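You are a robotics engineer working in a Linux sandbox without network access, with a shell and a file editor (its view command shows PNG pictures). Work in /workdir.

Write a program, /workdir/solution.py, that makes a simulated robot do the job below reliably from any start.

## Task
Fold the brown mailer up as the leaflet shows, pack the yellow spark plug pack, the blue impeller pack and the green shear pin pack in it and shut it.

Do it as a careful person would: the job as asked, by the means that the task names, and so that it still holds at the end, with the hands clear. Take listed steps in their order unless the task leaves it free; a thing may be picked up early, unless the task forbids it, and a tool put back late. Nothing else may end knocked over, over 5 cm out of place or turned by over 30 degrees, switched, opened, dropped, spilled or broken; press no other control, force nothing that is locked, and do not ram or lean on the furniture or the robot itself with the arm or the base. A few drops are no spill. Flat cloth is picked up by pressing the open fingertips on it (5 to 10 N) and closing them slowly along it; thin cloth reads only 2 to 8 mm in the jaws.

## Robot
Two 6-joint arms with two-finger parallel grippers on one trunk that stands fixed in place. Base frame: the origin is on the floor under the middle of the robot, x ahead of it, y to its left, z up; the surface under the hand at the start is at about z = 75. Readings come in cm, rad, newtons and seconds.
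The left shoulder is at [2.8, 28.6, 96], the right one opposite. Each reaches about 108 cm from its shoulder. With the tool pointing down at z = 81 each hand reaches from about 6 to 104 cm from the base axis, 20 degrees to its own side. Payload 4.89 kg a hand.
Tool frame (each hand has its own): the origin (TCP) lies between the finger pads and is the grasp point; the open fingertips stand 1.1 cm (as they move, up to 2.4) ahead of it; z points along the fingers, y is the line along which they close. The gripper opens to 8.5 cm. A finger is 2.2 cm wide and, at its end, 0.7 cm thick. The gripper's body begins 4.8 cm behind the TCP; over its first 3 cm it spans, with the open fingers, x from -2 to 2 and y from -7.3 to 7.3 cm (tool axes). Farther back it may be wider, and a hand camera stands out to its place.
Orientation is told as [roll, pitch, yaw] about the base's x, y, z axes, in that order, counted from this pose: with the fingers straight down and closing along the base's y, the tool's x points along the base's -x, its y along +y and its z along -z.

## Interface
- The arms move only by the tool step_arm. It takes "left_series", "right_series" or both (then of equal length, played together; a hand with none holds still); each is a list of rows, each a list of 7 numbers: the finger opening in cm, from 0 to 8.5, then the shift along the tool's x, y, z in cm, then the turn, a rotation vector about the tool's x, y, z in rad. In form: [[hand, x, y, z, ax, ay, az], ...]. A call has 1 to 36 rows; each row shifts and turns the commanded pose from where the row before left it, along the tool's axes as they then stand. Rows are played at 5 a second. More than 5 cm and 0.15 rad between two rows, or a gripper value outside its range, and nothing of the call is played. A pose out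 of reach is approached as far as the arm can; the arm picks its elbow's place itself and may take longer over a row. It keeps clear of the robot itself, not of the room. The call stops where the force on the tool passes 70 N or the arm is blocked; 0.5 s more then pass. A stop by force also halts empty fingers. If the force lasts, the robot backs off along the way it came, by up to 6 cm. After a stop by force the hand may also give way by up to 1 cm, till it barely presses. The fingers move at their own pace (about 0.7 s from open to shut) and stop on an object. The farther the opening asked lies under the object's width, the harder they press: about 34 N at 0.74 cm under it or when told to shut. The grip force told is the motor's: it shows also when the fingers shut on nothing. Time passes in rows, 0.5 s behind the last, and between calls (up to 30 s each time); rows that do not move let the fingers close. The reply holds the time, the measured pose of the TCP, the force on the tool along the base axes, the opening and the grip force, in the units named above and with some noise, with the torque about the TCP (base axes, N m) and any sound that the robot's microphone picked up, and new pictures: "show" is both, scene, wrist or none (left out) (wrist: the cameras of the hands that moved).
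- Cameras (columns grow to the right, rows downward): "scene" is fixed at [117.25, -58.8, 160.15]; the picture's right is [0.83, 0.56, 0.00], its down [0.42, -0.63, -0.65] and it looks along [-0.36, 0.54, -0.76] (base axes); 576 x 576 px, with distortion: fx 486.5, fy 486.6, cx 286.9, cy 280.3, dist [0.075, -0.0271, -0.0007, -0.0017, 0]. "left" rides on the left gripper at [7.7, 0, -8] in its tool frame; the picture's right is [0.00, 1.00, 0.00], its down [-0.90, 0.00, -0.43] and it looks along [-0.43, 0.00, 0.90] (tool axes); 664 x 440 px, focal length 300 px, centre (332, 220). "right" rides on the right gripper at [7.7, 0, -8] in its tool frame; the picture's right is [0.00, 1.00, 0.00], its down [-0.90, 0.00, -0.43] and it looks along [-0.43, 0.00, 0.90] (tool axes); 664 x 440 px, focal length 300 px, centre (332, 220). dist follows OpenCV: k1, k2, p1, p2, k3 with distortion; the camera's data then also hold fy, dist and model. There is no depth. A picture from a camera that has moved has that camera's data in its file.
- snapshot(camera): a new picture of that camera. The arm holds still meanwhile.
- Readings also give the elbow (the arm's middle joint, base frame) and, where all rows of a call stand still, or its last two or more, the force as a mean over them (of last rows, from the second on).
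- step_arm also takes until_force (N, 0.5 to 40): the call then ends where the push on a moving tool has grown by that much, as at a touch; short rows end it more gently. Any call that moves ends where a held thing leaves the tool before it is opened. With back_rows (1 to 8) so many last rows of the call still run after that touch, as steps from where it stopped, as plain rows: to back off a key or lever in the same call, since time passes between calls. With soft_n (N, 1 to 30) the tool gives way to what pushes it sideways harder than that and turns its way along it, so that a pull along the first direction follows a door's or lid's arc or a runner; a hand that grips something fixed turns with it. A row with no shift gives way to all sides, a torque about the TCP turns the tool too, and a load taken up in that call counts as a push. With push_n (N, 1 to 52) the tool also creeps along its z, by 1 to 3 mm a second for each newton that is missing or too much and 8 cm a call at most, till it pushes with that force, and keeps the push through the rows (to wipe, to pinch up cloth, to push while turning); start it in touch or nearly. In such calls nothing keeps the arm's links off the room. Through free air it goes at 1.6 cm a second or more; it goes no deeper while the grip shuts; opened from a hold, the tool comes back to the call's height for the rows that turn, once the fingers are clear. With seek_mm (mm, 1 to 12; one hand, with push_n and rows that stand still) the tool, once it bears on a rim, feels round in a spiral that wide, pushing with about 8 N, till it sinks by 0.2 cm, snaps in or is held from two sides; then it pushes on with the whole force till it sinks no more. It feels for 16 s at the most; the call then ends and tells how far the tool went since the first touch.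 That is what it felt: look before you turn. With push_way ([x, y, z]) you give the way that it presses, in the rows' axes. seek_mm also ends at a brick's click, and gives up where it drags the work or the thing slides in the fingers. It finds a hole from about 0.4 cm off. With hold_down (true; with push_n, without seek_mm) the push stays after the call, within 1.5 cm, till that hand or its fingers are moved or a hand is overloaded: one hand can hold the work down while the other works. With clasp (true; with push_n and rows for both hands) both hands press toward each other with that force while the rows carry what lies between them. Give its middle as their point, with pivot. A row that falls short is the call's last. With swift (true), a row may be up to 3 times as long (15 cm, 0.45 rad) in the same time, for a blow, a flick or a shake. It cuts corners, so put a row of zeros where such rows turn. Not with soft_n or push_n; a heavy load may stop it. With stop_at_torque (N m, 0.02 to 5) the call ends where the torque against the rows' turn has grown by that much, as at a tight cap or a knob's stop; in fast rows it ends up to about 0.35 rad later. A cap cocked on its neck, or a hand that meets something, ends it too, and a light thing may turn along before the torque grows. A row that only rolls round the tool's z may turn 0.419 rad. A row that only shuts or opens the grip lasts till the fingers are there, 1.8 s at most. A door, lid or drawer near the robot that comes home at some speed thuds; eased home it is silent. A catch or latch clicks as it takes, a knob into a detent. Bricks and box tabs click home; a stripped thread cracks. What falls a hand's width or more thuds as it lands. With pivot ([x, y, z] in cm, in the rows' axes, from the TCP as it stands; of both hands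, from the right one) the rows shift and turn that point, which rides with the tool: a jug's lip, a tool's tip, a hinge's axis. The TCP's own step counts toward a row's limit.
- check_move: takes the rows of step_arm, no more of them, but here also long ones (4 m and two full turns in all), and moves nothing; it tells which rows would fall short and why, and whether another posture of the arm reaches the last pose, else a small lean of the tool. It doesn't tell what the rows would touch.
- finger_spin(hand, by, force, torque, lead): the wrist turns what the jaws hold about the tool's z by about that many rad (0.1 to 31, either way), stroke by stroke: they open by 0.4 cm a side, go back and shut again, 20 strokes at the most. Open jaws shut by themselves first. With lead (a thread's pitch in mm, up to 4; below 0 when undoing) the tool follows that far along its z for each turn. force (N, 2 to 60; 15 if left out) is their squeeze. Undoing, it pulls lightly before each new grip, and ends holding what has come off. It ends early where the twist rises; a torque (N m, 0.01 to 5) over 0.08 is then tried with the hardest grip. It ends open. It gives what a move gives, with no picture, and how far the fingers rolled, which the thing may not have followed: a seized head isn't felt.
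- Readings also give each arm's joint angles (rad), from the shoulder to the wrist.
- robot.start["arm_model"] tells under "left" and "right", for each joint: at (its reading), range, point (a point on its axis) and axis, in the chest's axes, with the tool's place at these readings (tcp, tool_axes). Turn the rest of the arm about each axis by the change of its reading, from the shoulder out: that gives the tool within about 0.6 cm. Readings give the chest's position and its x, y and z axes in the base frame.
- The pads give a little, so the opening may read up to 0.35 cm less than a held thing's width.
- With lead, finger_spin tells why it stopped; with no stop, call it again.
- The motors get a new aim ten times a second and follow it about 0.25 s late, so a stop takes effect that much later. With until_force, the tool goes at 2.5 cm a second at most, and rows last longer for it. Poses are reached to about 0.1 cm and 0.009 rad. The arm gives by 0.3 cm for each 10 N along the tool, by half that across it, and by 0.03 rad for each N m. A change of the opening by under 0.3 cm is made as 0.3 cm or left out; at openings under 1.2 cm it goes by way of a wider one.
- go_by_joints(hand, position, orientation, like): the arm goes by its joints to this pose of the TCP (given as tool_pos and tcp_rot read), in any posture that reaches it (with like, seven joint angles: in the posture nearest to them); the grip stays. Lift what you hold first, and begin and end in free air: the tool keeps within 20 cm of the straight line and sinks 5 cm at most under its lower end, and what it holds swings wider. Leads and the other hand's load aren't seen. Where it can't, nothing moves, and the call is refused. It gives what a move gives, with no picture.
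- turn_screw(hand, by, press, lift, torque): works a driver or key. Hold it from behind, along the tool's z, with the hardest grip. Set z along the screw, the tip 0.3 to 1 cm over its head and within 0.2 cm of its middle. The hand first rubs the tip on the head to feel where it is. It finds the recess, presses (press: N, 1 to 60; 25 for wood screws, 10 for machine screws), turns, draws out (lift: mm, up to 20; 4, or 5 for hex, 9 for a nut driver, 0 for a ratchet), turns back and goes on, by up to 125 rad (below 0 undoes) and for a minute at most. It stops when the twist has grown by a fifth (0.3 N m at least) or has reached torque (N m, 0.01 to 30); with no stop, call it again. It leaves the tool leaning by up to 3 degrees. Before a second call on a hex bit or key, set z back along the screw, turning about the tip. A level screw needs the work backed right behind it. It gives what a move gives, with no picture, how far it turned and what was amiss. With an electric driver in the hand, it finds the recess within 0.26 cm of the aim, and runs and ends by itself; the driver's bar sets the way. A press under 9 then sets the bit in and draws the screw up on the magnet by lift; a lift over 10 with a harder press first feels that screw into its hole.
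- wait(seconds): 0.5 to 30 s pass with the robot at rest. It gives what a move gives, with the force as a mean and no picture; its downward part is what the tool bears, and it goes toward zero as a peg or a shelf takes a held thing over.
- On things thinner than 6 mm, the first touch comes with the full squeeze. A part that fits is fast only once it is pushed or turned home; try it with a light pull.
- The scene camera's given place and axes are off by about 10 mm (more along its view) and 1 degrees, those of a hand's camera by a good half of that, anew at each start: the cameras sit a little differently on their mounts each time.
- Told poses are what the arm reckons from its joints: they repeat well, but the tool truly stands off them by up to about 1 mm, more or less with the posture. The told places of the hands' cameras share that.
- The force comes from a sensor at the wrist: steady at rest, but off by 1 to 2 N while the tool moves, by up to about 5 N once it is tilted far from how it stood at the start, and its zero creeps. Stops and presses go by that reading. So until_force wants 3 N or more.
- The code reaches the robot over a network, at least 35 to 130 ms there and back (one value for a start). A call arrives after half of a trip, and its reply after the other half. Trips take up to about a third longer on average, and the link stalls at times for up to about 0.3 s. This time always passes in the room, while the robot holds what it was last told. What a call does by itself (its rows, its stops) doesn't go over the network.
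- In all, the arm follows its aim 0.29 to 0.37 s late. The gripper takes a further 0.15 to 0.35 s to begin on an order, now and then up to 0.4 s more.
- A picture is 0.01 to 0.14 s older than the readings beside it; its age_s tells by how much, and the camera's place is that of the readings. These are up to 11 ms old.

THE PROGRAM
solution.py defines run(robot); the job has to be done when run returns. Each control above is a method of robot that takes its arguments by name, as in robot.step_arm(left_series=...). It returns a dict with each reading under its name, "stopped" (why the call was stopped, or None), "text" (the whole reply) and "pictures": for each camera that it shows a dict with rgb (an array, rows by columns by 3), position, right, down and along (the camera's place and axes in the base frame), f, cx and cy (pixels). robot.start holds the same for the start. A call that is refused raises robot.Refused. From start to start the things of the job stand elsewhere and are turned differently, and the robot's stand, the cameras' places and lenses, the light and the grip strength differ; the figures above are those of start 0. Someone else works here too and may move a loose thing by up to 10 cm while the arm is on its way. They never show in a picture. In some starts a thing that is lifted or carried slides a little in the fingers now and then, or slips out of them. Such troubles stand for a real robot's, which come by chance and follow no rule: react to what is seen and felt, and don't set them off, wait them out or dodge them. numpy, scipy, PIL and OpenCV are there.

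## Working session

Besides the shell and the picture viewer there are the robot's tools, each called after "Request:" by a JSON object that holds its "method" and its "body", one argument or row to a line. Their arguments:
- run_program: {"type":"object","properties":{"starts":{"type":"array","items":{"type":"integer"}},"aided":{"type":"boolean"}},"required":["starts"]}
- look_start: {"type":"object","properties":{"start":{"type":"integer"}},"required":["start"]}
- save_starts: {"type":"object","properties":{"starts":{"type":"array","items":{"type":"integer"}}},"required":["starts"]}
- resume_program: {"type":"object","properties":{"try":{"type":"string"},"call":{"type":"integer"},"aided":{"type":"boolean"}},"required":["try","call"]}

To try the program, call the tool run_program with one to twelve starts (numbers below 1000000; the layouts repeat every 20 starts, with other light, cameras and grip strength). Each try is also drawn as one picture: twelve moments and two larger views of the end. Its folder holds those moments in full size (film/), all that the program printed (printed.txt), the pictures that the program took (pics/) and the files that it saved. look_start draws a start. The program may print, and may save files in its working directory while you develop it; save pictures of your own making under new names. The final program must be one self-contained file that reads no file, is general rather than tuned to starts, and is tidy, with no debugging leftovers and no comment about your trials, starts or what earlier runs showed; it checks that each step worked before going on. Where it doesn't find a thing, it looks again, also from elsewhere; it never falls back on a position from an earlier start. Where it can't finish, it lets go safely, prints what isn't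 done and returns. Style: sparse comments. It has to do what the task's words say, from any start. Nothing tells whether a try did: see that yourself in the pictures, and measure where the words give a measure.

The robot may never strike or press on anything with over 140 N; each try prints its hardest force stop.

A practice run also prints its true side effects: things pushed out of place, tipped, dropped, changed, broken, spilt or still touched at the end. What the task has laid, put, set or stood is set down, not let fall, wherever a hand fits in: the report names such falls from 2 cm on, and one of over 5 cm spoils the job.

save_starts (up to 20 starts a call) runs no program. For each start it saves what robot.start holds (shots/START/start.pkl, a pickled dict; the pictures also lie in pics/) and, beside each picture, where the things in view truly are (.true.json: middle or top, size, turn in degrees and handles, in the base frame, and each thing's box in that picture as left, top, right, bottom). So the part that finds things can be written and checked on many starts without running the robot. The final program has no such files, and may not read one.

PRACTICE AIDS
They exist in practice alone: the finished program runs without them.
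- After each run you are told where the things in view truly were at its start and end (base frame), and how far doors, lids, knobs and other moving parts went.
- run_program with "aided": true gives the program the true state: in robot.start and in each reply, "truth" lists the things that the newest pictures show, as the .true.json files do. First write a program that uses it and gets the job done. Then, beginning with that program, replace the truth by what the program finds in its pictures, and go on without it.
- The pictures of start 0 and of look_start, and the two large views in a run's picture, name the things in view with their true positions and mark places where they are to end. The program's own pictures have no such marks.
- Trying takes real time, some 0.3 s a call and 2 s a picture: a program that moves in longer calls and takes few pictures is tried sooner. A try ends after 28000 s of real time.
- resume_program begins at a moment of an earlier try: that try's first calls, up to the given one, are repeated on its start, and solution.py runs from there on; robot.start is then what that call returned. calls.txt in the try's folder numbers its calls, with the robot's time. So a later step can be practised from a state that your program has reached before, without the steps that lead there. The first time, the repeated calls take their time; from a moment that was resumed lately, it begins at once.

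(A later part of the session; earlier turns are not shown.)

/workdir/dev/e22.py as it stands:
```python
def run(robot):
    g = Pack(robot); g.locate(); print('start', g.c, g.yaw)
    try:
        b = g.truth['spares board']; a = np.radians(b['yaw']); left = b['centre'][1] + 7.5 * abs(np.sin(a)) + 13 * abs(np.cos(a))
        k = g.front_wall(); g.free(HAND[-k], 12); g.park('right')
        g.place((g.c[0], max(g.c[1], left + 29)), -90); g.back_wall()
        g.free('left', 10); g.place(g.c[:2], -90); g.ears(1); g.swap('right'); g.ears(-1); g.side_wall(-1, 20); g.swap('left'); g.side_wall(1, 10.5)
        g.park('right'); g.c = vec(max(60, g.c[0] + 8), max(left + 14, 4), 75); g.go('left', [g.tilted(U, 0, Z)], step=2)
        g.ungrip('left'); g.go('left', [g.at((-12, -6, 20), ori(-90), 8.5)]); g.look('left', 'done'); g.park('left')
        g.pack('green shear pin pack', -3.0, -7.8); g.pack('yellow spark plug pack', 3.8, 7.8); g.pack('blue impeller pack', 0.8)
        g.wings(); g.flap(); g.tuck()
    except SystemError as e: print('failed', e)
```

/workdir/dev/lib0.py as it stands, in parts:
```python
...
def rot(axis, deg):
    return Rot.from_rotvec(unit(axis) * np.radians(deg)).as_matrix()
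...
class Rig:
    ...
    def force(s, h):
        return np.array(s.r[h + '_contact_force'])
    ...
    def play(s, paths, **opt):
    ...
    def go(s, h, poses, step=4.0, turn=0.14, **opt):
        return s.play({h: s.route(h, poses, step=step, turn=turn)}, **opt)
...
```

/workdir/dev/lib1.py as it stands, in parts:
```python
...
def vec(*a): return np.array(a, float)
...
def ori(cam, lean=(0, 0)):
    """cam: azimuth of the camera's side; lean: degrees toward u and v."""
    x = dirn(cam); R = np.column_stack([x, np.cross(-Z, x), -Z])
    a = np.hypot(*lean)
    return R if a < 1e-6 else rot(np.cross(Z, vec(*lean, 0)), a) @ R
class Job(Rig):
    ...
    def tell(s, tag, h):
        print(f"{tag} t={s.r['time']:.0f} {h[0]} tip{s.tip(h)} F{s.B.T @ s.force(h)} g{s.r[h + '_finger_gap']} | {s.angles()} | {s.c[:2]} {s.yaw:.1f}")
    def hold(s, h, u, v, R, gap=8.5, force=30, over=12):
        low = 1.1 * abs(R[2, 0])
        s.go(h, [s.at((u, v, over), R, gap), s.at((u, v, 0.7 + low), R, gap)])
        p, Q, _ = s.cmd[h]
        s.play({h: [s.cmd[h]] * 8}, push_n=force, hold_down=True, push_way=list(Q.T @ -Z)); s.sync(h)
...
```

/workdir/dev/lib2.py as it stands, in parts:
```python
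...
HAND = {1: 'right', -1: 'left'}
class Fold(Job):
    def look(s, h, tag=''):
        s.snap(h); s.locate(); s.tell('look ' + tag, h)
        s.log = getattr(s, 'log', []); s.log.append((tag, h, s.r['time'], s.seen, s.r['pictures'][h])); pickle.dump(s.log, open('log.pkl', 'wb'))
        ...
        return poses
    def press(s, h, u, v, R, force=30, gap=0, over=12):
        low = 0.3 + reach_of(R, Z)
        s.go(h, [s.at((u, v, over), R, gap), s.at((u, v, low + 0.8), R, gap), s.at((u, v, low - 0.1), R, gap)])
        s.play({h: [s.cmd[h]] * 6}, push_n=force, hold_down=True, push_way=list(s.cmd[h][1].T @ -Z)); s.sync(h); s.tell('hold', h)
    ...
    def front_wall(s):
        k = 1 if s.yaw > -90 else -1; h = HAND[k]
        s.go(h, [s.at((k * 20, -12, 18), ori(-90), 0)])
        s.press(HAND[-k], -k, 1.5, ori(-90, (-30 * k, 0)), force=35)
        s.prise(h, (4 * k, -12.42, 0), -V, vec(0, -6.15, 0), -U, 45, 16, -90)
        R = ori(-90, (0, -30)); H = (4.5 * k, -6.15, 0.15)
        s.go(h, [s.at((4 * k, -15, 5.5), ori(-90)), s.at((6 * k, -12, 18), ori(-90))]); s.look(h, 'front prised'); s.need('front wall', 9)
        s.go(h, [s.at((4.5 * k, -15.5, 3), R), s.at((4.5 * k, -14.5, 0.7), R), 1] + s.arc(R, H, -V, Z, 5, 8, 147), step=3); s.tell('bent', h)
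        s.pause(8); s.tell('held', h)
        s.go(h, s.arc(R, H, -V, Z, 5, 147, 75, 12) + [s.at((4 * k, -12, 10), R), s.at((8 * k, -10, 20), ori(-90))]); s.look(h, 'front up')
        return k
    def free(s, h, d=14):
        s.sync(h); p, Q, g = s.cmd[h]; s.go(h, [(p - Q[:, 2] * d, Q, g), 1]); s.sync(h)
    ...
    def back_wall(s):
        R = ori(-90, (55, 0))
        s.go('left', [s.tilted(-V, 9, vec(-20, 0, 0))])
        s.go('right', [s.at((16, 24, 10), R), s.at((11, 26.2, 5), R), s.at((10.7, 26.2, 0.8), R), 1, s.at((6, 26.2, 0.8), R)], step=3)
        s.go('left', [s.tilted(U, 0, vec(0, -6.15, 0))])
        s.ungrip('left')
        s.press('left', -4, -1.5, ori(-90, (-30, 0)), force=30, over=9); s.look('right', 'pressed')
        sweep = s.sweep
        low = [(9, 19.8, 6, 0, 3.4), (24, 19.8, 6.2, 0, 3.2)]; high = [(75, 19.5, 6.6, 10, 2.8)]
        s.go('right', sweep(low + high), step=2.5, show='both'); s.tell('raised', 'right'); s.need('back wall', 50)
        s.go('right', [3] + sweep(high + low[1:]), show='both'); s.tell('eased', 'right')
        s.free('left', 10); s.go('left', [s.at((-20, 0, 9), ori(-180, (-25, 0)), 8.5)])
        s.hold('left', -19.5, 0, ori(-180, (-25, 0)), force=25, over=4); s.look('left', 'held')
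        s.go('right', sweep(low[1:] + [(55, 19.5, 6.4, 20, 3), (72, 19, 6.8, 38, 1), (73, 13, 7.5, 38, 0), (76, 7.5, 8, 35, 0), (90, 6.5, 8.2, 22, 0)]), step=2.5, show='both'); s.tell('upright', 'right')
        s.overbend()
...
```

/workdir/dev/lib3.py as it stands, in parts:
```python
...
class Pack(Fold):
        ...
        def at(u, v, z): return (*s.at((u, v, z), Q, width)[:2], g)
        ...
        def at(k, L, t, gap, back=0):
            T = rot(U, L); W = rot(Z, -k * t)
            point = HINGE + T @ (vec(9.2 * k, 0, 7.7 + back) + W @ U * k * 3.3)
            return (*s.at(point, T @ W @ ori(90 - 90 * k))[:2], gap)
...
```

```bash
cd /workdir; cat runs/041_start3/printed.txt | cut -c1-200
```

```text
press t=6 l tip[-0.98  1.48  0.35] F[ 0.19 -6.9  28.3 ] g0.0 |  | [52.92 18.66] -89.9
trim t=7 l tip[-0.98  1.48  0.35] F[ 2.49 -4.9  34.  ] g0.0 |  | [52.92 18.66] -89.9
  push t=11 r tip[  4.08 -13.47   0.13] F[-0.71 -6.6   0.6 ] g0.0 |  | [52.92 18.66] -89.9
   t=11 l tip[-0.99  1.49  0.35] F[ 2.89 -4.31 33.7 ] g0.0 |  | [52.92 18.66] -89.9
  push t=12 r tip[  4.11 -13.32   0.09] F[  1.88 -13.4    3.5 ] g0.0 |  | [52.92 18.66] -89.9
   t=12 l tip[-1.05  1.6   0.33] F[ 0.9 -1.  32.3] g0.0 |  | [52.92 18.66] -89.9
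  stopped: stopped in row 1 (left hand): the force on the tool passed its limit at 70 N (the readings are from after the stop); the commanded pose is now the measured one
  push t=13 r tip[  4.1  -13.2    0.08] F[-0.  -0.2  0. ] g0.0 |  | [52.92 18.66] -89.9
   t=13 l tip[-1.06  1.72  0.48] F[ 1.4 -0.7  6.1] g0.88 |  | [52.92 18.66] -89.9
  push t=14 r tip[  4.1  -12.81   0.05] F[ 0.59 -3.5   0.4 ] g0.0 |  | [52.92 18.66] -89.9
   t=14 l tip[-1.17  1.78  0.46] F[-0.8  1.3  4.5] g0.0 |  | [52.92 18.66] -89.9
look  t=17 r tip[  3.58 -14.88  12.03] F[ 0.39 -0.31 -0.5 ] g0.0 |  | [53.52 18.64] -88.3
press t=21 l tip[-3.09  3.03  0.27] F[-1.79 -6.45 28.5 ] g0.0 |  | [53.52 18.64] -88.3
trim t=22 l tip[-3.09  3.03  0.27] F[-0.83 -4.48 33.  ] g0.0 |  | [53.52 18.64] -88.3
  push t=25 r tip[  4.07 -13.46   0.17] F[ 0.44 -8.62  1.9 ] g0.0 |  | [53.52 18.64] -88.3
   t=25 l tip[-3.09  3.06  0.27] F[-0.5  -3.39 32.5 ] g0.0 |  | [53.52 18.64] -88.3
  stopped: stopped in row 2 (left hand): the force on the tool passed its limit at 70 N (the readings are from after the stop); the commanded pose is now the measured one
  push t=27 r tip[  4.07 -13.24   0.12] F[ 0.89 -0.23  1.4 ] g0.0 |  | [53.52 18.64] -88.3
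   t=27 l tip[-3.16  3.1   0.27] F[-0.37 -2.19  1.5 ] g0.0 |  | [53.52 18.64] -88.3
  push t=29 r tip[  4.05 -12.68   0.15] F[ 0.37 -0.91  0.5 ] g0.0 |  | [53.52 18.64] -88.3
   t=29 l tip[-3.14  3.23  0.31] F[-0.44 -1.19  3.3 ] g0.0 |  | [53.52 18.64] -88.3
  push t=31 r tip[  4.05 -12.21   0.19] F[ 0.46 -1.21 -0.1 ] g0.0 |  | [53.52 18.64] -88.3
   t=31 l tip[-3.15  3.25  0.31] F[-0.71 -0.38  2.7 ] g0.0 |  | [53.52 18.64] -88.3
look  t=34 r tip[  3.68 -15.39  12.21] F[ 0.31  0.08 -0.6 ] g0.0 |  | [54.68 18.8 ] -86.6
press t=37 l tip[-1.15  1.5   0.28] F[-3.42 -5.3  24.9 ] g0.17 |  | [54.68 18.8 ] -86.6
trim t=38 l tip[-1.17  1.5   0.26] F[-1.13 -3.84 32.9 ] g0.21 |  | [54.68 18.8 ] -86.6
  push t=42 r tip[  4.03 -13.46   0.08] F[-0.53 -8.88  2.2 ] g0.0 |  | [54.68 18.8 ] -86.6
   t=42 l tip[-1.17  1.51  0.26] F[-1.11 -3.44 32.3 ] g0.21 |  | [54.68 18.8 ] -86.6
  stopped: stopped in row 2 (left hand): the force on the tool passed its limit at 70 N (the readings are from after the stop); the commanded pose is now the measured one
  push t=43 r tip[  4.03 -13.36   0.05] F[0.32 0.38 0.1 ] g0.0 |  | [54.68 18.8 ] -86.6
   t=43 l tip[-1.24  1.62  0.38] F[ 0.23 -2.82  6.2 ] g0.07 |  | [54.68 18.8 ] -86.6
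  push t=44 r tip[  4.01 -12.98   0.08] F[ 0.78 -3.65  1.  ] g0.0 |  | [54.68 18.8 ] -86.6
   t=44 l tip[-1.29  1.7   0.41] F[-1.73 -0.5   6.3 ] g0.0 |  | [54.68 18.8 ] -86.6
  push t=45 r tip[  4.03 -12.54   0.01] F[ 1.53 -4.5   0.4 ] g0.0 |  | [54.68 18.8 ] -86.6
   t=45 l tip[-1.3   1.76  0.42] F[-1.36  0.78  5.8 ] g0.0 |  | [54.68 18.8 ] -86.6
look  t=48 r tip[  3.47 -15.24  12.07] F[ 0.24  0.48 -0.2 ] g0.0 |  | [55.54 18.8 ] -84.9
press t=51 l tip[-2.97  2.98  0.25] F[-2.52 -6.8  25.3 ] g0.0 |  | [55.54 18.8 ] -84.9
trim t=52 l tip[-2.97  2.98  0.25] F[-1.14 -6.02 32.5 ] g0.0 |  | [55.54 18.8 ] -84.9
  push t=56 r tip[  4.03 -13.54   0.17] F[ 1.97 -8.21  1.3 ] g0.0 |  | [55.54 18.8 ] -84.9
   t=56 l tip[-2.97  2.99  0.25] F[ 1.6  -4.56 31.7 ] g0.0 |  | [55.54 18.8 ] -84.9
  stopped: stopped in row 2 (left hand): the force on the tool passed its limit at 70 N (the readings are from after the stop); the commanded pose is now the measured one
  push t=57 r tip[  4.13 -13.28   0.14] F[ 0.52  0.15 -0.2 ] g0.0 |  | [55.54 18.8 ] -84.9
   t=57 l tip[-3.    3.19  0.29] F[-1.55 -2.67  6.6 ] g0.0 |  | [55.54 18.8 ] -84.9
  push t=58 r tip[  4.03 -12.87   0.15] F[ 1.25 -3.93  0.8 ] g0.0 |  | [55.54 18.8 ] -84.9
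   t=58 l tip[-3.02  3.2   0.29] F[0.52 0.25 4.7 ] g0.0 |  | [55.54 18.8 ] -84.9
  push t=59 r tip[  4.1  -12.42   0.11] F[ 0.04 -4.02  1.  ] g0.0 |  | [55.54 18.8 ] -84.9
   t=59 l tip[-3.02  3.17  0.29] F[0.45 0.56 3.6 ] g0.0 |  | [55.54 18.8 ] -84.9
look  t=62 r tip[  3.87 -15.22  12.18] F[ 0.44  0.36 -0.3 ] g0.0 |  | [56.56 19.  ] -84.2
press t=66 l tip[-1.11  1.55  0.29] F[-3.98 -5.53 26.5 ] g0.1 |  | [56.56 19.  ] -84.2
trim t=66 l tip[-1.12  1.55  0.29] F[-1.34 -3.28 32.  ] g0.17 |  | [56.56 19.  ] -84.2
  push t=70 r tip[  3.99 -13.47   0.04] F[  2.3  -10.08   1.6 ] g0.0 |  | [56.56 19.  ] -84.2
   t=70 l tip[-1.12  1.56  0.28] F[-1.5  -2.86 31.4 ] g0.21 |  | [56.56 19.  ] -84.2
  push t=71 r tip[  4.01 -13.32   0.02] F[  3.74 -15.76   2.4 ] g0.0 | Lfrontear=1 | [56.56 19.  ] -84.2
   t=71 l tip[-1.14  1.66  0.27] F[-1.98  0.3  30.2 ] g0.21 | Lfrontear=1 | [56.56 19.  ] -84.2
look  t=74 r tip[  3.99 -14.27  12.04] F[ 0.42  0.15 -0.4 ] g0.0 | Lfrontear=1 | [56.6  19.24] -83.7
press t=78 l tip[-3.01  3.09  0.26] F[-1.46 -6.78 25.9 ] g0.0 | Lfrontear=1 | [56.6  19.24] -83.7
trim t=78 l tip[-3.01  3.08  0.25] F[-1.23 -2.88 31.9 ] g0.0 | Lfrontear=1 | [56.6  19.24] -83.7
  push t=82 r tip[  4.01 -13.5    0.11] F[  2.66 -12.27   3.3 ] g0.0 | Lfrontear=1 | [56.6  19.24] -83.7
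   t=82 l tip[-3.01  3.1   0.25] F[-1.31 -1.87 31.2 ] g0.0 | Lfrontear=1 | [56.6  19.24] -83.7
  push t=83 r tip[  4.03 -13.4    0.14] F[  4.34 -14.37   3.1 ] g0.0 | Lfrontear=1 | [56.6  19.24] -83.7
   t=83 l tip[-3.02  3.21  0.27] F[-1.28 -0.66 30.6 ] g0.0 | Lfrontear=1 | [56.6  19.24] -83.7
look  t=87 r tip[  3.89 -14.17  12.13] F[ 0.46  0.55 -0.4 ] g0.0 | Lfrontear=1 | [56.68 19.26] -83.7
```

```bash
cd /workdir
python3 - <<'EOF'
t=open('/workdir/dev/lib2.py').read()
i=t.index("    def press("); j=t.index("        R = ori(-90, (0, -30)); H")
t=t[:i]+'''    def press(s, h, u, v, R, force=(0, 0, 30), gap=0, over=12):
        low = 0.3 + 1.1 * abs(R[2, 0]) + (0.1 if gap == 0 else 0); force = s.B @ np.asarray(force, float)
        s.go(h, [s.at((u, v, over), R, gap), s.at((u, v, low + 0.8), R, gap), s.at((u, v, low + 0.1), R, gap), 2]); zero = s.force(h)
        p, Q, _ = s.cmd[h]; d = vec(-0.15 * force[2] / 30, 0, -force[2] / 30) - np.r_[force[:2] / 27, 0] * 0
        s.go(h, [(p + d, Q, gap), 2], step=0.35); s.tell('pressed', h)
        p, Q, _ = s.cmd[h]; s.go(h, [(p + (s.force(h) - zero - force) / vec(30, 30, 30), Q, gap), 2]); s.tell('hold', h)
    def prise(s, h, point, out, origin, axis, top, force, cam, over=8):
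        R = ori(cam); point = np.asarray(point, float); start = point + out * 1.9 + Z * 0.04
        s.go(h, [s.at(start + Z * over, R), s.at(start + Z * 0.7, R), 1, s.at(start + Z * 0.2, R), s.at(start, R), 2]); zero = s.force(h); d = 0.8
        for i in range(6):
            p, Q, _ = s.cmd[h]
            s.go(h, [(p - s.B @ out * d / 2, Q, 0), (p - s.B @ out * d, Q, 0), 2])
            f = (s.B.T @ (s.force(h) - zero)) @ out; s.tell('push', h)
            if f > force * 0.85: break
            d = min(0.35, (force - f) / 24)
        p, Q, _ = s.cmd[h]
        arm = s.B.T @ (p - s.c) - out * 1.1 - origin; arm[2] = 0
        s.play({h: [(p + s.B @ (rot(axis, t) @ arm - arm), Q, 0) for t in np.arange(3, top + 1, 3)]}, show='wrist'); s.tell('lifted', h)
    def front_wall(s):
        k = 1 if s.yaw > -90 else -1; h = HAND[k]
        s.go(h, [s.at((k * 20, -12, 18), ori(-90), 0)])
        s.press(HAND[-k], 2 * k, 2, ori(-90, (-30 * k, 0)), force=(0, 5, 30))
        s.prise(h, (3 * k, -12.42, 0), -V, vec(0, -6.15, 0), -U, 45, 11, -90)
'''+t[j:]
t=t.replace("s.press('left', -4, -1.5, ori(-90, (-30, 0)), force=30, over=9)","s.press('left', -4, -1.5, ori(-90, (-30, 0)), force=(0, 0, 20), over=9)")
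open('/workdir/dev/lib2.py','w').write(t)
EOF
cat > dev/e23.py <<'EOF'
def run(robot):
    s = Pack(robot); s.c = vec(52.92, 18.66, 75); s.yaw = -89.9; s.B = rot(Z, s.yaw)
    for i, (e, f) in enumerate(((0, 11), (0.3, 11), (-0.3, 8), (0.1, 8), (0, 11))):
        s.c = s.c + s.B @ V * e
        s.press('left', 2, 2, ori(-90, (-30, 0)), force=(0, 5, 30), over=5)
        s.prise('right', (3, -12.42, 0), -V, vec(0, -6.15, 0), -U, 9 if i < 4 else 45, f, -90, over=5); s.tell('   ', 'left')
        s.go('right', [s.at((3, -15, 5.5), ori(-90))]); s.free('left', 4); s.look('right')
EOF
cat dev/lib0.py dev/lib1.py dev/lib2.py dev/lib3.py dev/e23.py > solution.py
```

```text
(no output)
```

Request:
{"method": "resume_program", "body": {
  "try": "runs/040_start3",
  "call": 1,
  "aided": true
}}

```text
start 3: the program ran to its end; ended at 80 s after 54 calls; force stops 0; side effects: none; picture: runs/042_start3/film.png
truly, at the start (base frame, cm): brown mailer middle [52.9, 18.7, 75.1], turned -90.0 degrees; yellow spark plug pack middle [45.0, -23.7, 77.1], turned 94.0 degrees; brown mailer inside top [53.3, 18.7, 75.3], turned -90.0 degrees; blue impeller pack middle [51.9, -23.2, 77.2], turned 94.0 degrees; green shear pin pack middle [59.9, -22.6, 76.9], turned 94.0 degrees; brown mailer back wall middle [62.2, 18.7, 75.1], turned to -0.0 degrees (shut 90.0, open 0.0); brown mailer right outer wall middle [53.0, 5.2, 75.1], turned to 0.0 degrees (shut 90.0, open 0.0); brown mailer front wall middle [43.6, 18.6, 75.1], turned to 0.0 degrees (shut 90.0, open 0.0); brown mailer right back ear middle [62.2, 6.0, 75.1], turned to 0.0 degrees (shut 90.0, open 0.0); brown mailer right wall top middle [53.0, 1.7, 75.1], turned to 0.0 degrees (shut 90.0,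 open 0.0); brown mailer right front ear middle [43.8, 5.9, 75.1], turned to -0.0 degrees (shut 90.0, open 0.0); brown mailer left outer wall middle [52.8, 32.2, 75.1], turned to 0.0 degrees (shut 90.0, open 0.0); brown mailer right inner wall middle [53.1, -1.7, 75.1], turned to 0.0 degrees (shut 90.0, open 0.0); brown mailer lid middle [71.4, 18.8, 75.1], turned to 0.0 degrees (shut 90.0, open 0.0); brown mailer left back ear middle [62.0, 31.5, 75.1], turned to 0.0 degrees (shut 90.0, open 0.0); spares board middle [53.4, -23.1, 75.4], turned 94.0 degrees
truly, at the end (base frame, cm): brown mailer middle [52.2, 19.8, 75.1], turned -90.0 degrees; yellow spark plug pack middle [45.0, -23.7, 77.1], turned 94.0 degrees; brown mailer inside top [52.6, 19.8, 75.3], turned -90.0 degrees; green shear pin pack middle [59.9, -22.6, 76.9], turned 94.0 degrees; brown mailer back wall middle [61.5, 19.8, 75.2], turned to 0.0 degrees (shut 90.0, open 0.0); brown mailer front wall middle [43.0, 19.9, 76.0], turned to 15.7 degrees (shut 90.0, open 0.0); brown mailer right front ear middle [43.1, 7.1, 76.0], turned to 0.0 degrees (shut 90.0, open 0.0); brown mailer left outer wall middle [52.2, 33.3, 75.2], turned to 0.0 degrees (shut 90.0, open 0.0); brown mailer left back ear middle [61.3, 32.6, 75.2], turned to 0.0 degrees (shut 90.0, open 0.0); brown mailer right outer wall middle [52.1, 6.3, 75.2], turned to 0.1 degrees (shut 90.0, open 0.0); brown mailer right back ear middle [61.3, 7.1, 75.2], turned to 0.1 degrees (shut 90.0, open 0.0); brown mailer left front ear middle [43.1, 32.6, 76.0], turned to 0.0 degrees (shut 90.0, open 0.0); brown mailer left wall top middle [52.2, 36.8, 75.2], turned to 0.0 degrees (shut 90.0, open 0.0); brown mailer lid middle [70.6, 19.8, 75.2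], turned to -0.0 degrees (shut 90.0, open 0.0); brown mailer right wall top middle [52.1, 2.9, 75.2], turned to -0.0 degrees (shut 90.0, open 0.0); brown mailer left inner wall middle [52.2, 40.3, 75.2], turned to 0.0 degrees (shut 90.0, open 0.0)
truly, parts that move: brown mailer back wall turns from 90 (shut) to 0 (open) degrees: -0 at the start, -0 to -0 on the way, 0 at the end; brown mailer right outer wall turns from 90 (shut) to 0 (open) degrees: 0 at the start, 0 to 0.2 on the way, 0.1 at the end; brown mailer front wall turns from 90 (shut) to 0 (open) degrees: 0 at the start, 0 to 42.2 on the way, 15.7 at the end; brown mailer right back ear turns from 90 (shut) to 0 (open) degrees: 0 at the start, 0 to 0.1 on the way, 0.1 at the end; brown mailer right wall top turns from 90 (shut) to 0 (open) degrees: 0 at the start, 0 to 0 on the way, -0 at the end; brown mailer right front ear turns from 90 (shut) to 0 (open) degrees: -0 at the start, -0 to -0 on the way, 0 at the end; brown mailer left outer wall turns from 90 (shut) to 0 (open) degrees: 0 at the start, 0 to 0.1 on the way, 0 at the end; brown mailer right inner wall turns from 90 (shut) to 0 (open) degrees: 0 at the start, 0 to 0 on the way, 0 at the end
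 [53.04 18.96] -89.4
push t=29 r tip[  3.15 -13.83   0.09] F[  2.79 -11.23   2.2 ] g0.0 |  | [53.04 18.96] -89.4
lifted t=30 r tip[  3.11 -13.77   0.87] F[ 1.7  -9.82 -1.6 ] g0.0 | frontwall=7 | [53.04 18.96] -89.4
    t=30 l tip[2.05 2.01 0.35] F[ 0.32  2.3  26.1 ] g0.0 | frontwall=7 | [53.04 18.96] -89.4
look  t=33 r tip[  3.43 -14.7    5.48] F[ 0.1  0.2 -0.4] g0.0 |  | [52.64 19.16] -90.0
pressed t=36 l tip[2.03 2.05 0.35] F[ 1.3 -2.  23. ] g0.0 |  | [52.34 19.16] -90.0
hold t=38 l tip[2.02 2.05 0.34] F[-0.8  1.8 28.2] g0.0 |  | [52.34 19.16] -90.0
push t=41 r tip[  3.07 -13.71   0.1 ] F[0.  0.  0.3] g0.0 |  | [52.34 19.16] -90.0
push t=43 r tip[  3.1  -13.35   0.08] F[ 0.1 -0.3 -0.2] g0.0 |  | [52.34 19.16] -90.0
push t=44 r tip[  3.16 -13.22   0.09] F[-0.5 -4.7 -0.3] g0.0 |  | [52.34 19.16] -90.0
push t=46 r tip[  3.15 -13.21   0.09] F[ 1.3 -7.7  0.9] g0.0 |  | [52.34 19.16] -90.0
lifted t=47 r tip[  3.13 -13.15   0.77] F[-1.  -9.1 -1.5] g0.0 | frontwall=6 | [52.34 19.16] -90.0
    t=47 l tip[2.02 2.05 0.34] F[-0.2  2.3 28. ] g0.0 | frontwall=6 | [52.34 19.16] -90.0
look  t=49 r tip[  3.34 -15.23   5.51] F[-0.   0.3 -0.2] g0.0 |  | [52.46 19.4 ] -90.0
pressed t=52 l tip[2.03 2.07 0.36] F[ 1.7 -2.2 23.7] g0.0 |  | [52.56 19.4 ] -90.0
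hold t=54 l tip[2.03 2.07 0.35] F[ 0.1  1.2 28.8] g0.0 |  | [52.56 19.4 ] -90.0
push t=58 r tip[  3.14 -13.65   0.07] F[ 0.3 -0.3 -0.1] g0.0 |  | [52.56 19.4 ] -90.0
push t=59 r tip[  3.13 -13.62   0.09] F[ 1.5 -7.2  0.8] g0.0 |  | [52.56 19.4 ] -90.0
lifted t=60 r tip[  3.13 -13.56   0.87] F[ 0.7 -5.6 -2. ] g0.0 | frontwall=7 | [52.56 19.4 ] -90.0
    t=60 l tip[2.03 2.07 0.35] F[ 0.3  1.  29.2] g0.0 | frontwall=7 | [52.56 19.4 ] -90.0
look  t=62 r tip[  3.33 -14.8    5.45] F[ 0.2  0.1 -0.3] g0.0 |  | [52.28 19.6 ] -90.0
pressed t=66 l tip[2.01 2.   0.36] F[ 1.4 -0.9 20.4] g0.0 |  | [52.28 19.6 ] -90.0
hold t=67 l tip[2.   2.   0.34] F[-0.1  2.  27.9] g0.0 |  | [52.28 19.6 ] -90.0
push t=71 r tip[  3.08 -13.64   0.04] F[ 0.3 -0.3  0.4] g0.0 |  | [52.28 19.6 ] -90.0
push t=72 r tip[  3.13 -13.52   0.06] F[ 1.3 -5.8  1.1] g0.0 |  | [52.28 19.6 ] -90.0
push t=74 r tip[  3.13 -13.51   0.06] F[  1.  -10.7   1.4] g0.0 |  | [52.28 19.6 ] -90.0
lifted t=78 r tip[  3.11 -11.87   4.28] F[  2.9 -13.2   5.7] g0.0 | frontwall=42 | [52.28 19.6 ] -90.0
    t=78 l tip[2.   2.01 0.35] F[-0.5  3.  26.8] g0.0 | frontwall=42 | [52.28 19.6 ] -90.0
look  t=80 r tip[  3.34 -14.97   5.48] F[0.4 0.4 0.1] g0.0 | frontwall=16 | [52.16 19.82] -90.0
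```

```bash
cd /workdir; cat runs/042_start3/printed.txt | cut -c1-170 | head -24
```

```text
pressed t=7 l tip[2.03 2.05 0.34] F[ 1.7 -2.3 23.5] g0.0 |  | [52.92 18.66] -89.9
hold t=8 l tip[2.03 2.06 0.34] F[-1.09  3.9  28.  ] g0.0 |  | [52.92 18.66] -89.9
push t=13 r tip[  3.16 -13.67   0.09] F[ 0.1 -0.1  0.2] g0.0 |  | [52.92 18.66] -89.9
push t=14 r tip[  3.14 -13.52  -0.01] F[ 0.09 -5.3   0.6 ] g0.0 |  | [52.92 18.66] -89.9
push t=16 r tip[  3.14 -13.51  -0.  ] F[  0.18 -11.6    1.4 ] g0.0 |  | [52.92 18.66] -89.9
lifted t=17 r tip[  3.12 -13.44   0.85] F[  0.38 -10.8   -1.2 ] g0.0 | frontwall=8 | [52.92 18.66] -89.9
    t=17 l tip[2.03 2.05 0.34] F[-0.79  4.5  27.1 ] g0.0 | frontwall=8 | [52.92 18.66] -89.9
look  t=19 r tip[  3.27 -14.94   5.53] F[ 0.   0.4 -0.4] g0.0 |  | [52.74 18.96] -89.4
pressed t=23 l tip[2.05 2.01 0.35] F[ 2.18 -2.42 24.  ] g0.0 |  | [53.04 18.96] -89.4
hold t=24 l tip[2.05 2.01 0.35] F[ 0.22  1.6  26.3 ] g0.0 |  | [53.04 18.96] -89.4
push t=28 r tip[  3.15 -13.83   0.08] F[ 2.24 -6.02  1.4 ] g0.0 |  | [53.04 18.96] -89.4
push t=29 r tip[  3.15 -13.83   0.09] F[  2.79 -11.23   2.2 ] g0.0 |  | [53.04 18.96] -89.4
lifted t=30 r tip[  3.11 -13.77   0.87] F[ 1.7  -9.82 -1.6 ] g0.0 | frontwall=7 | [53.04 18.96] -89.4
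    t=30 l tip[2.05 2.01 0.35] F[ 0.32  2.3  26.1 ] g0.0 | frontwall=7 | [53.04 18.96] -89.4
look  t=33 r tip[  3.43 -14.7    5.48] F[ 0.1  0.2 -0.4] g0.0 |  | [52.64 19.16] -90.0
pressed t=36 l tip[2.03 2.05 0.35] F[ 1.3 -2.  23. ] g0.0 |  | [52.34 19.16] -90.0
hold t=38 l tip[2.02 2.05 0.34] F[-0.8  1.8 28.2] g0.0 |  | [52.34 19.16] -90.0
push t=41 r tip[  3.07 -13.71   0.1 ] F[0.  0.  0.3] g0.0 |  | [52.34 19.16] -90.0
push t=43 r tip[  3.1  -13.35   0.08] F[ 0.1 -0.3 -0.2] g0.0 |  | [52.34 19.16] -90.0
push t=44 r tip[  3.16 -13.22   0.09] F[-0.5 -4.7 -0.3] g0.0 |  | [52.34 19.16] -90.0
push t=46 r tip[  3.15 -13.21   0.09] F[ 1.3 -7.7  0.9] g0.0 |  | [52.34 19.16] -90.0
lifted t=47 r tip[  3.13 -13.15   0.77] F[-1.  -9.1 -1.5] g0.0 | frontwall=6 | [52.34 19.16] -90.0
    t=47 l tip[2.02 2.05 0.34] F[-0.2  2.3 28. ] g0.0 | frontwall=6 | [52.34 19.16] -90.0
look  t=49 r tip[  3.34 -15.23   5.51] F[-0.   0.3 -0.2] g0.0 |  | [52.46 19.4 ] -90.0
```

```bash
cd /workdir
sed -i 's/force=(0, 5, 30))/force=(0, 5, 26))/; s/-U, 45, 11, -90)/-U, 45, 9.5, -90)/' dev/lib2.py; cat dev/lib0.py dev/lib1.py dev/lib2.py dev/lib3.py dev/e22.py > solution.py
```

```text
(no output)
```

Request:
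{"method": "run_program", "body": {
  "starts": [3],
  "aided": true
}}

```text
start 3: the program ran to its end; ended at 388 s after 147 calls; force stops 0; side effects: spares flap is still touched; picture: runs/043_start3/film.png
truly, at the start (base frame, cm): brown mailer middle [52.9, 18.7, 75.1], turned -90.0 degrees; yellow spark plug pack middle [45.0, -23.7, 77.1], turned 94.0 degrees; brown mailer inside top [53.3, 18.7, 75.3], turned -90.0 degrees; blue impeller pack middle [51.9, -23.2, 77.2], turned 94.0 degrees; green shear pin pack middle [59.9, -22.6, 76.9], turned 94.0 degrees; brown mailer back wall middle [62.2, 18.7, 75.1], turned to -0.0 degrees (shut 90.0, open 0.0); brown mailer right outer wall middle [53.0, 5.2, 75.1], turned to 0.0 degrees (shut 90.0, open 0.0); brown mailer front wall middle [43.6, 18.6, 75.1], turned to 0.0 degrees (shut 90.0, open 0.0); brown mailer right back ear middle [62.2, 6.0, 75.1], turned to 0.0 degrees (shut 90.0, open 0.0); brown mailer right wall top middle [53.0, 1.7, 75.1], turned to 0.0 degrees (shut 90.0, open 0.0); brown mailer right front ear middle [43.8, 5.9, 75.1], turned to -0.0 degrees (shut 90.0, open 0.0); brown mailer left outer wall middle [52.8, 32.2, 75.1], turned to 0.0 degrees (shut 90.0, open 0.0); brown mailer right inner wall middle [53.1, -1.7, 75.1], turned to 0.0 degrees (shut 90.0, open 0.0); brown mailer lid middle [71.4, 18.8, 75.1], turned to 0.0 degrees (shut 90.0, open 0.0); brown mailer left back ear middle [62.0, 31.5, 75.1], turned to 0.0 degrees (shut 90.0, open 0.0); spares board middle [53.4, -23.1, 75.4], turned 94.0 degrees
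truly, at the end (base frame, cm): brown mailer middle [48.1, 10.2, 75.1], turned -92.0 degrees; yellow spark plug pack middle [48.6, 6.2, 76.5], turned 179.0 degrees; brown mailer inside top [48.5, 10.2, 75.3], turned -92.0 degrees; blue impeller pack middle [48.1, 10.7, 76.6], turned 178.0 degrees; green shear pin pack middle [48.9, 17.0, 76.3], turned 175.0 degrees; brown mailer tuck flap middle [63.6, 9.5, 94.0], turned to 0.7 degrees (shut 90.0, open 0.0); brown mailer right lid wing middle [58.0, -0.9, 86.8], turned to 50.6 degrees (shut 90.0, open 0.0); brown mailer lid middle [60.1, 9.7, 86.0], turned to 8.1 degrees (shut 90.0, open 0.0); brown mailer left lid wing middle [58.8, 20.3, 86.8], turned to 53.5 degrees (shut 90.0, open 0.0); brown mailer left inner wall middle [48.6, 22.1, 82.5], turned to 65.7 degrees (shut 90.0, open 0.0); brown mailer right back ear middle [53.1, -0.2, 79.2], turned to 86.7 degrees (shut 90.0, open 0.0); brown mailer right inner wall middle [47.7, -1.2, 82.0], turned to 63.3 degrees (shut 90.0, open 0.0); brown mailer left wall top middle [48.7, 24.5, 80.4], turned to 28.4 degrees (shut 90.0, open 0.0); brown mailer back wall middle [55.9, 9.9, 77.8], turned to 57.9 degrees (shut 90.0, open 0.0); brown mailer right wall top middle [47.5, -4.1, 80.4], turned to 42.1 degrees (shut 90.0, open 0.0); brown mailer left back ear middle [54.0, 20.0, 79.2], turned to 87.9 degrees (shut 90.0, open 0.0)
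truly, parts that move: brown mailer back wall turns from 90 (shut) to 0 (open) degrees: -0 at the start, -0 to 148.4 on the way, 57.9 at the end; brown mailer right outer wall turns from 90 (shut) to 0 (open) degrees: 0 at the start, 0 to 90.4 on the way, 51 at the end; brown mailer front wall turns from 90 (shut) to 0 (open) degrees: 0 at the start, 0 to 143.5 on the way, 85.1 at the end; brown mailer right back ear turns from 90 (shut) to 0 (open) degrees: 0 at the start, -28 to 149.2 on the way, 86.7 at the end; brown mailer right wall top turns from 90 (shut) to 0 (open) degrees: 0 at the start, 0 to 78.9 on the way, 42.1 at the end; brown mailer right front ear turns from 90 (shut) to 0 (open) degrees: -0 at the start, -19.8 to 148.9 on the way, 86.8 at the end; brown mailer left outer wall turns from 90 (shut) to 0 (open) degrees: 0 at the start, -0.2 to 90.3 on the way, 53.3 at the end; brown mailer right inner wall turns from 90 (shut) to 0 (open) degrees: 0 at the start, 0 to 110.3 on the way, 63.3 at the end
outerwall=53 Lwalltop=33 Rbackear=87 Rfrontear=87 Rinnerwall=68 Rlidwing=51 Routerwall=53 Rwalltop=45 | [59.72  4.08] -89.4
away t=347 r tip[24.47 -0.09 23.92] F[0. 0. 0.] g1.99 | Lfrontear=87 Linnerwall=80 Llidwing=54 Louterwall=53 Lwalltop=33 Rinnerwall=67 Rlidwing=51 Routerwall=53 Rwalltop=45 | [54.6   4.37] -91.1
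at flap t=352 r tip[ 6.5   2.66 21.1 ] F[0.49 0.51 1.  ] g3.46 | backwall=84 frontwall=85 Llidwing=54 Lwalltop=33 lid=6 Rbackear=87 Rfrontear=87 Rinnerwall=67 Rlidwing=51 Routerwall=53 | [54.6   4.37] -91.1
flap bent t=359 r tip[ 6.4   0.34 17.07] F[-0.42  0.99  1.  ] g0.0 | backwall=83 frontwall=85 Linnerwall=79 Llidwing=54 lid=6 Rbackear=87 Rfrontear=87 Rinnerwall=66 Rlidwing=51 Routerwall=53 | [54.6   4.37] -91.1
flap off t=368 r tip[16.1  -3.95 23.88] F[-0.11  0.3  -0.3 ] g5.98 | Linnerwall=79 Llidwing=54 Lwalltop=33 lid=6 Rbackear=87 Rfrontear=87 Rinnerwall=66 Rlidwing=51 Routerwall=53 Rwalltop=44 | [54.6   4.36] -91.1
  text: ['right hand out of reach, approached as far as the arm can: row 6 (row 6: joint 3 at its end (1 is at the shoulder); short by 0.3 cm and 0.017 rad)']
straddled t=370 r tip[ 2.47  6.69 21.79] F[1.21 4.63 7.3 ] g6.33 | backwall=56 Lbackear=88 Linnerwall=66 Llidwing=54 Lwalltop=28 lid=8 Rbackear=87 Rinnerwall=63 Rlidwing=51 Rwalltop=42 tuckflap=1 | [54.6   4.36] -91.1
entered t=372 r tip[ 2.55  4.04 21.43] F[0.98 1.22 0.5 ] g4.3 | backwall=63 Linnerwall=66 Llidwing=54 Lwalltop=28 lid=8 Rbackear=87 Rinnerwall=63 Rlidwing=51 Routerwall=51 Rwalltop=42 tuckflap=1 | [54.6   4.36] -91.1
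  text: ['right hand out of reach, approached as far as the arm can: row 3 (row 3: joint 3 at its end (1 is at the shoulder); short by 0.2 cm and 0.052 rad)']
shut t=373 r tip[ 2.52  4.27 22.31] F[1.95 2.44 3.9 ] g5.0 | backwall=58 Lbackear=88 Linnerwall=66 Llidwing=54 Lwalltop=28 lid=8 Rbackear=87 Rinnerwall=63 Rlidwing=51 Rwalltop=42 tuckflap=1 | [54.6   4.36] -91.1
  text: ['right hand out of reach, approached as far as the arm can: row 1 (row 1: joint 3 at its end (1 is at the shoulder); short by 3.3 cm and 0.0 rad)']
off t=377 r tip[ 8.03 10.95 22.33] F[0.86 3.44 5.5 ] g5.0 | backwall=58 Lbackear=88 Linnerwall=66 Llidwing=54 Lwalltop=28 lid=8 Rbackear=87 Rinnerwall=63 Rlidwing=51 Rwalltop=42 tuckflap=1 | [48.13 10.17] -92.3
look end t=388 r tip[ 8.05 10.94 22.32] F[1.37 3.26 5.  ] g5.0 | backwall=58 Lbackear=88 Linnerwall=66 Llidwing=54 Lwalltop=28 lid=8 Rbackear=87 Rinnerwall=63 Rlidwing=51 Rwalltop=42 tuckflap=1 | [48.13 10.17] -92.3
```

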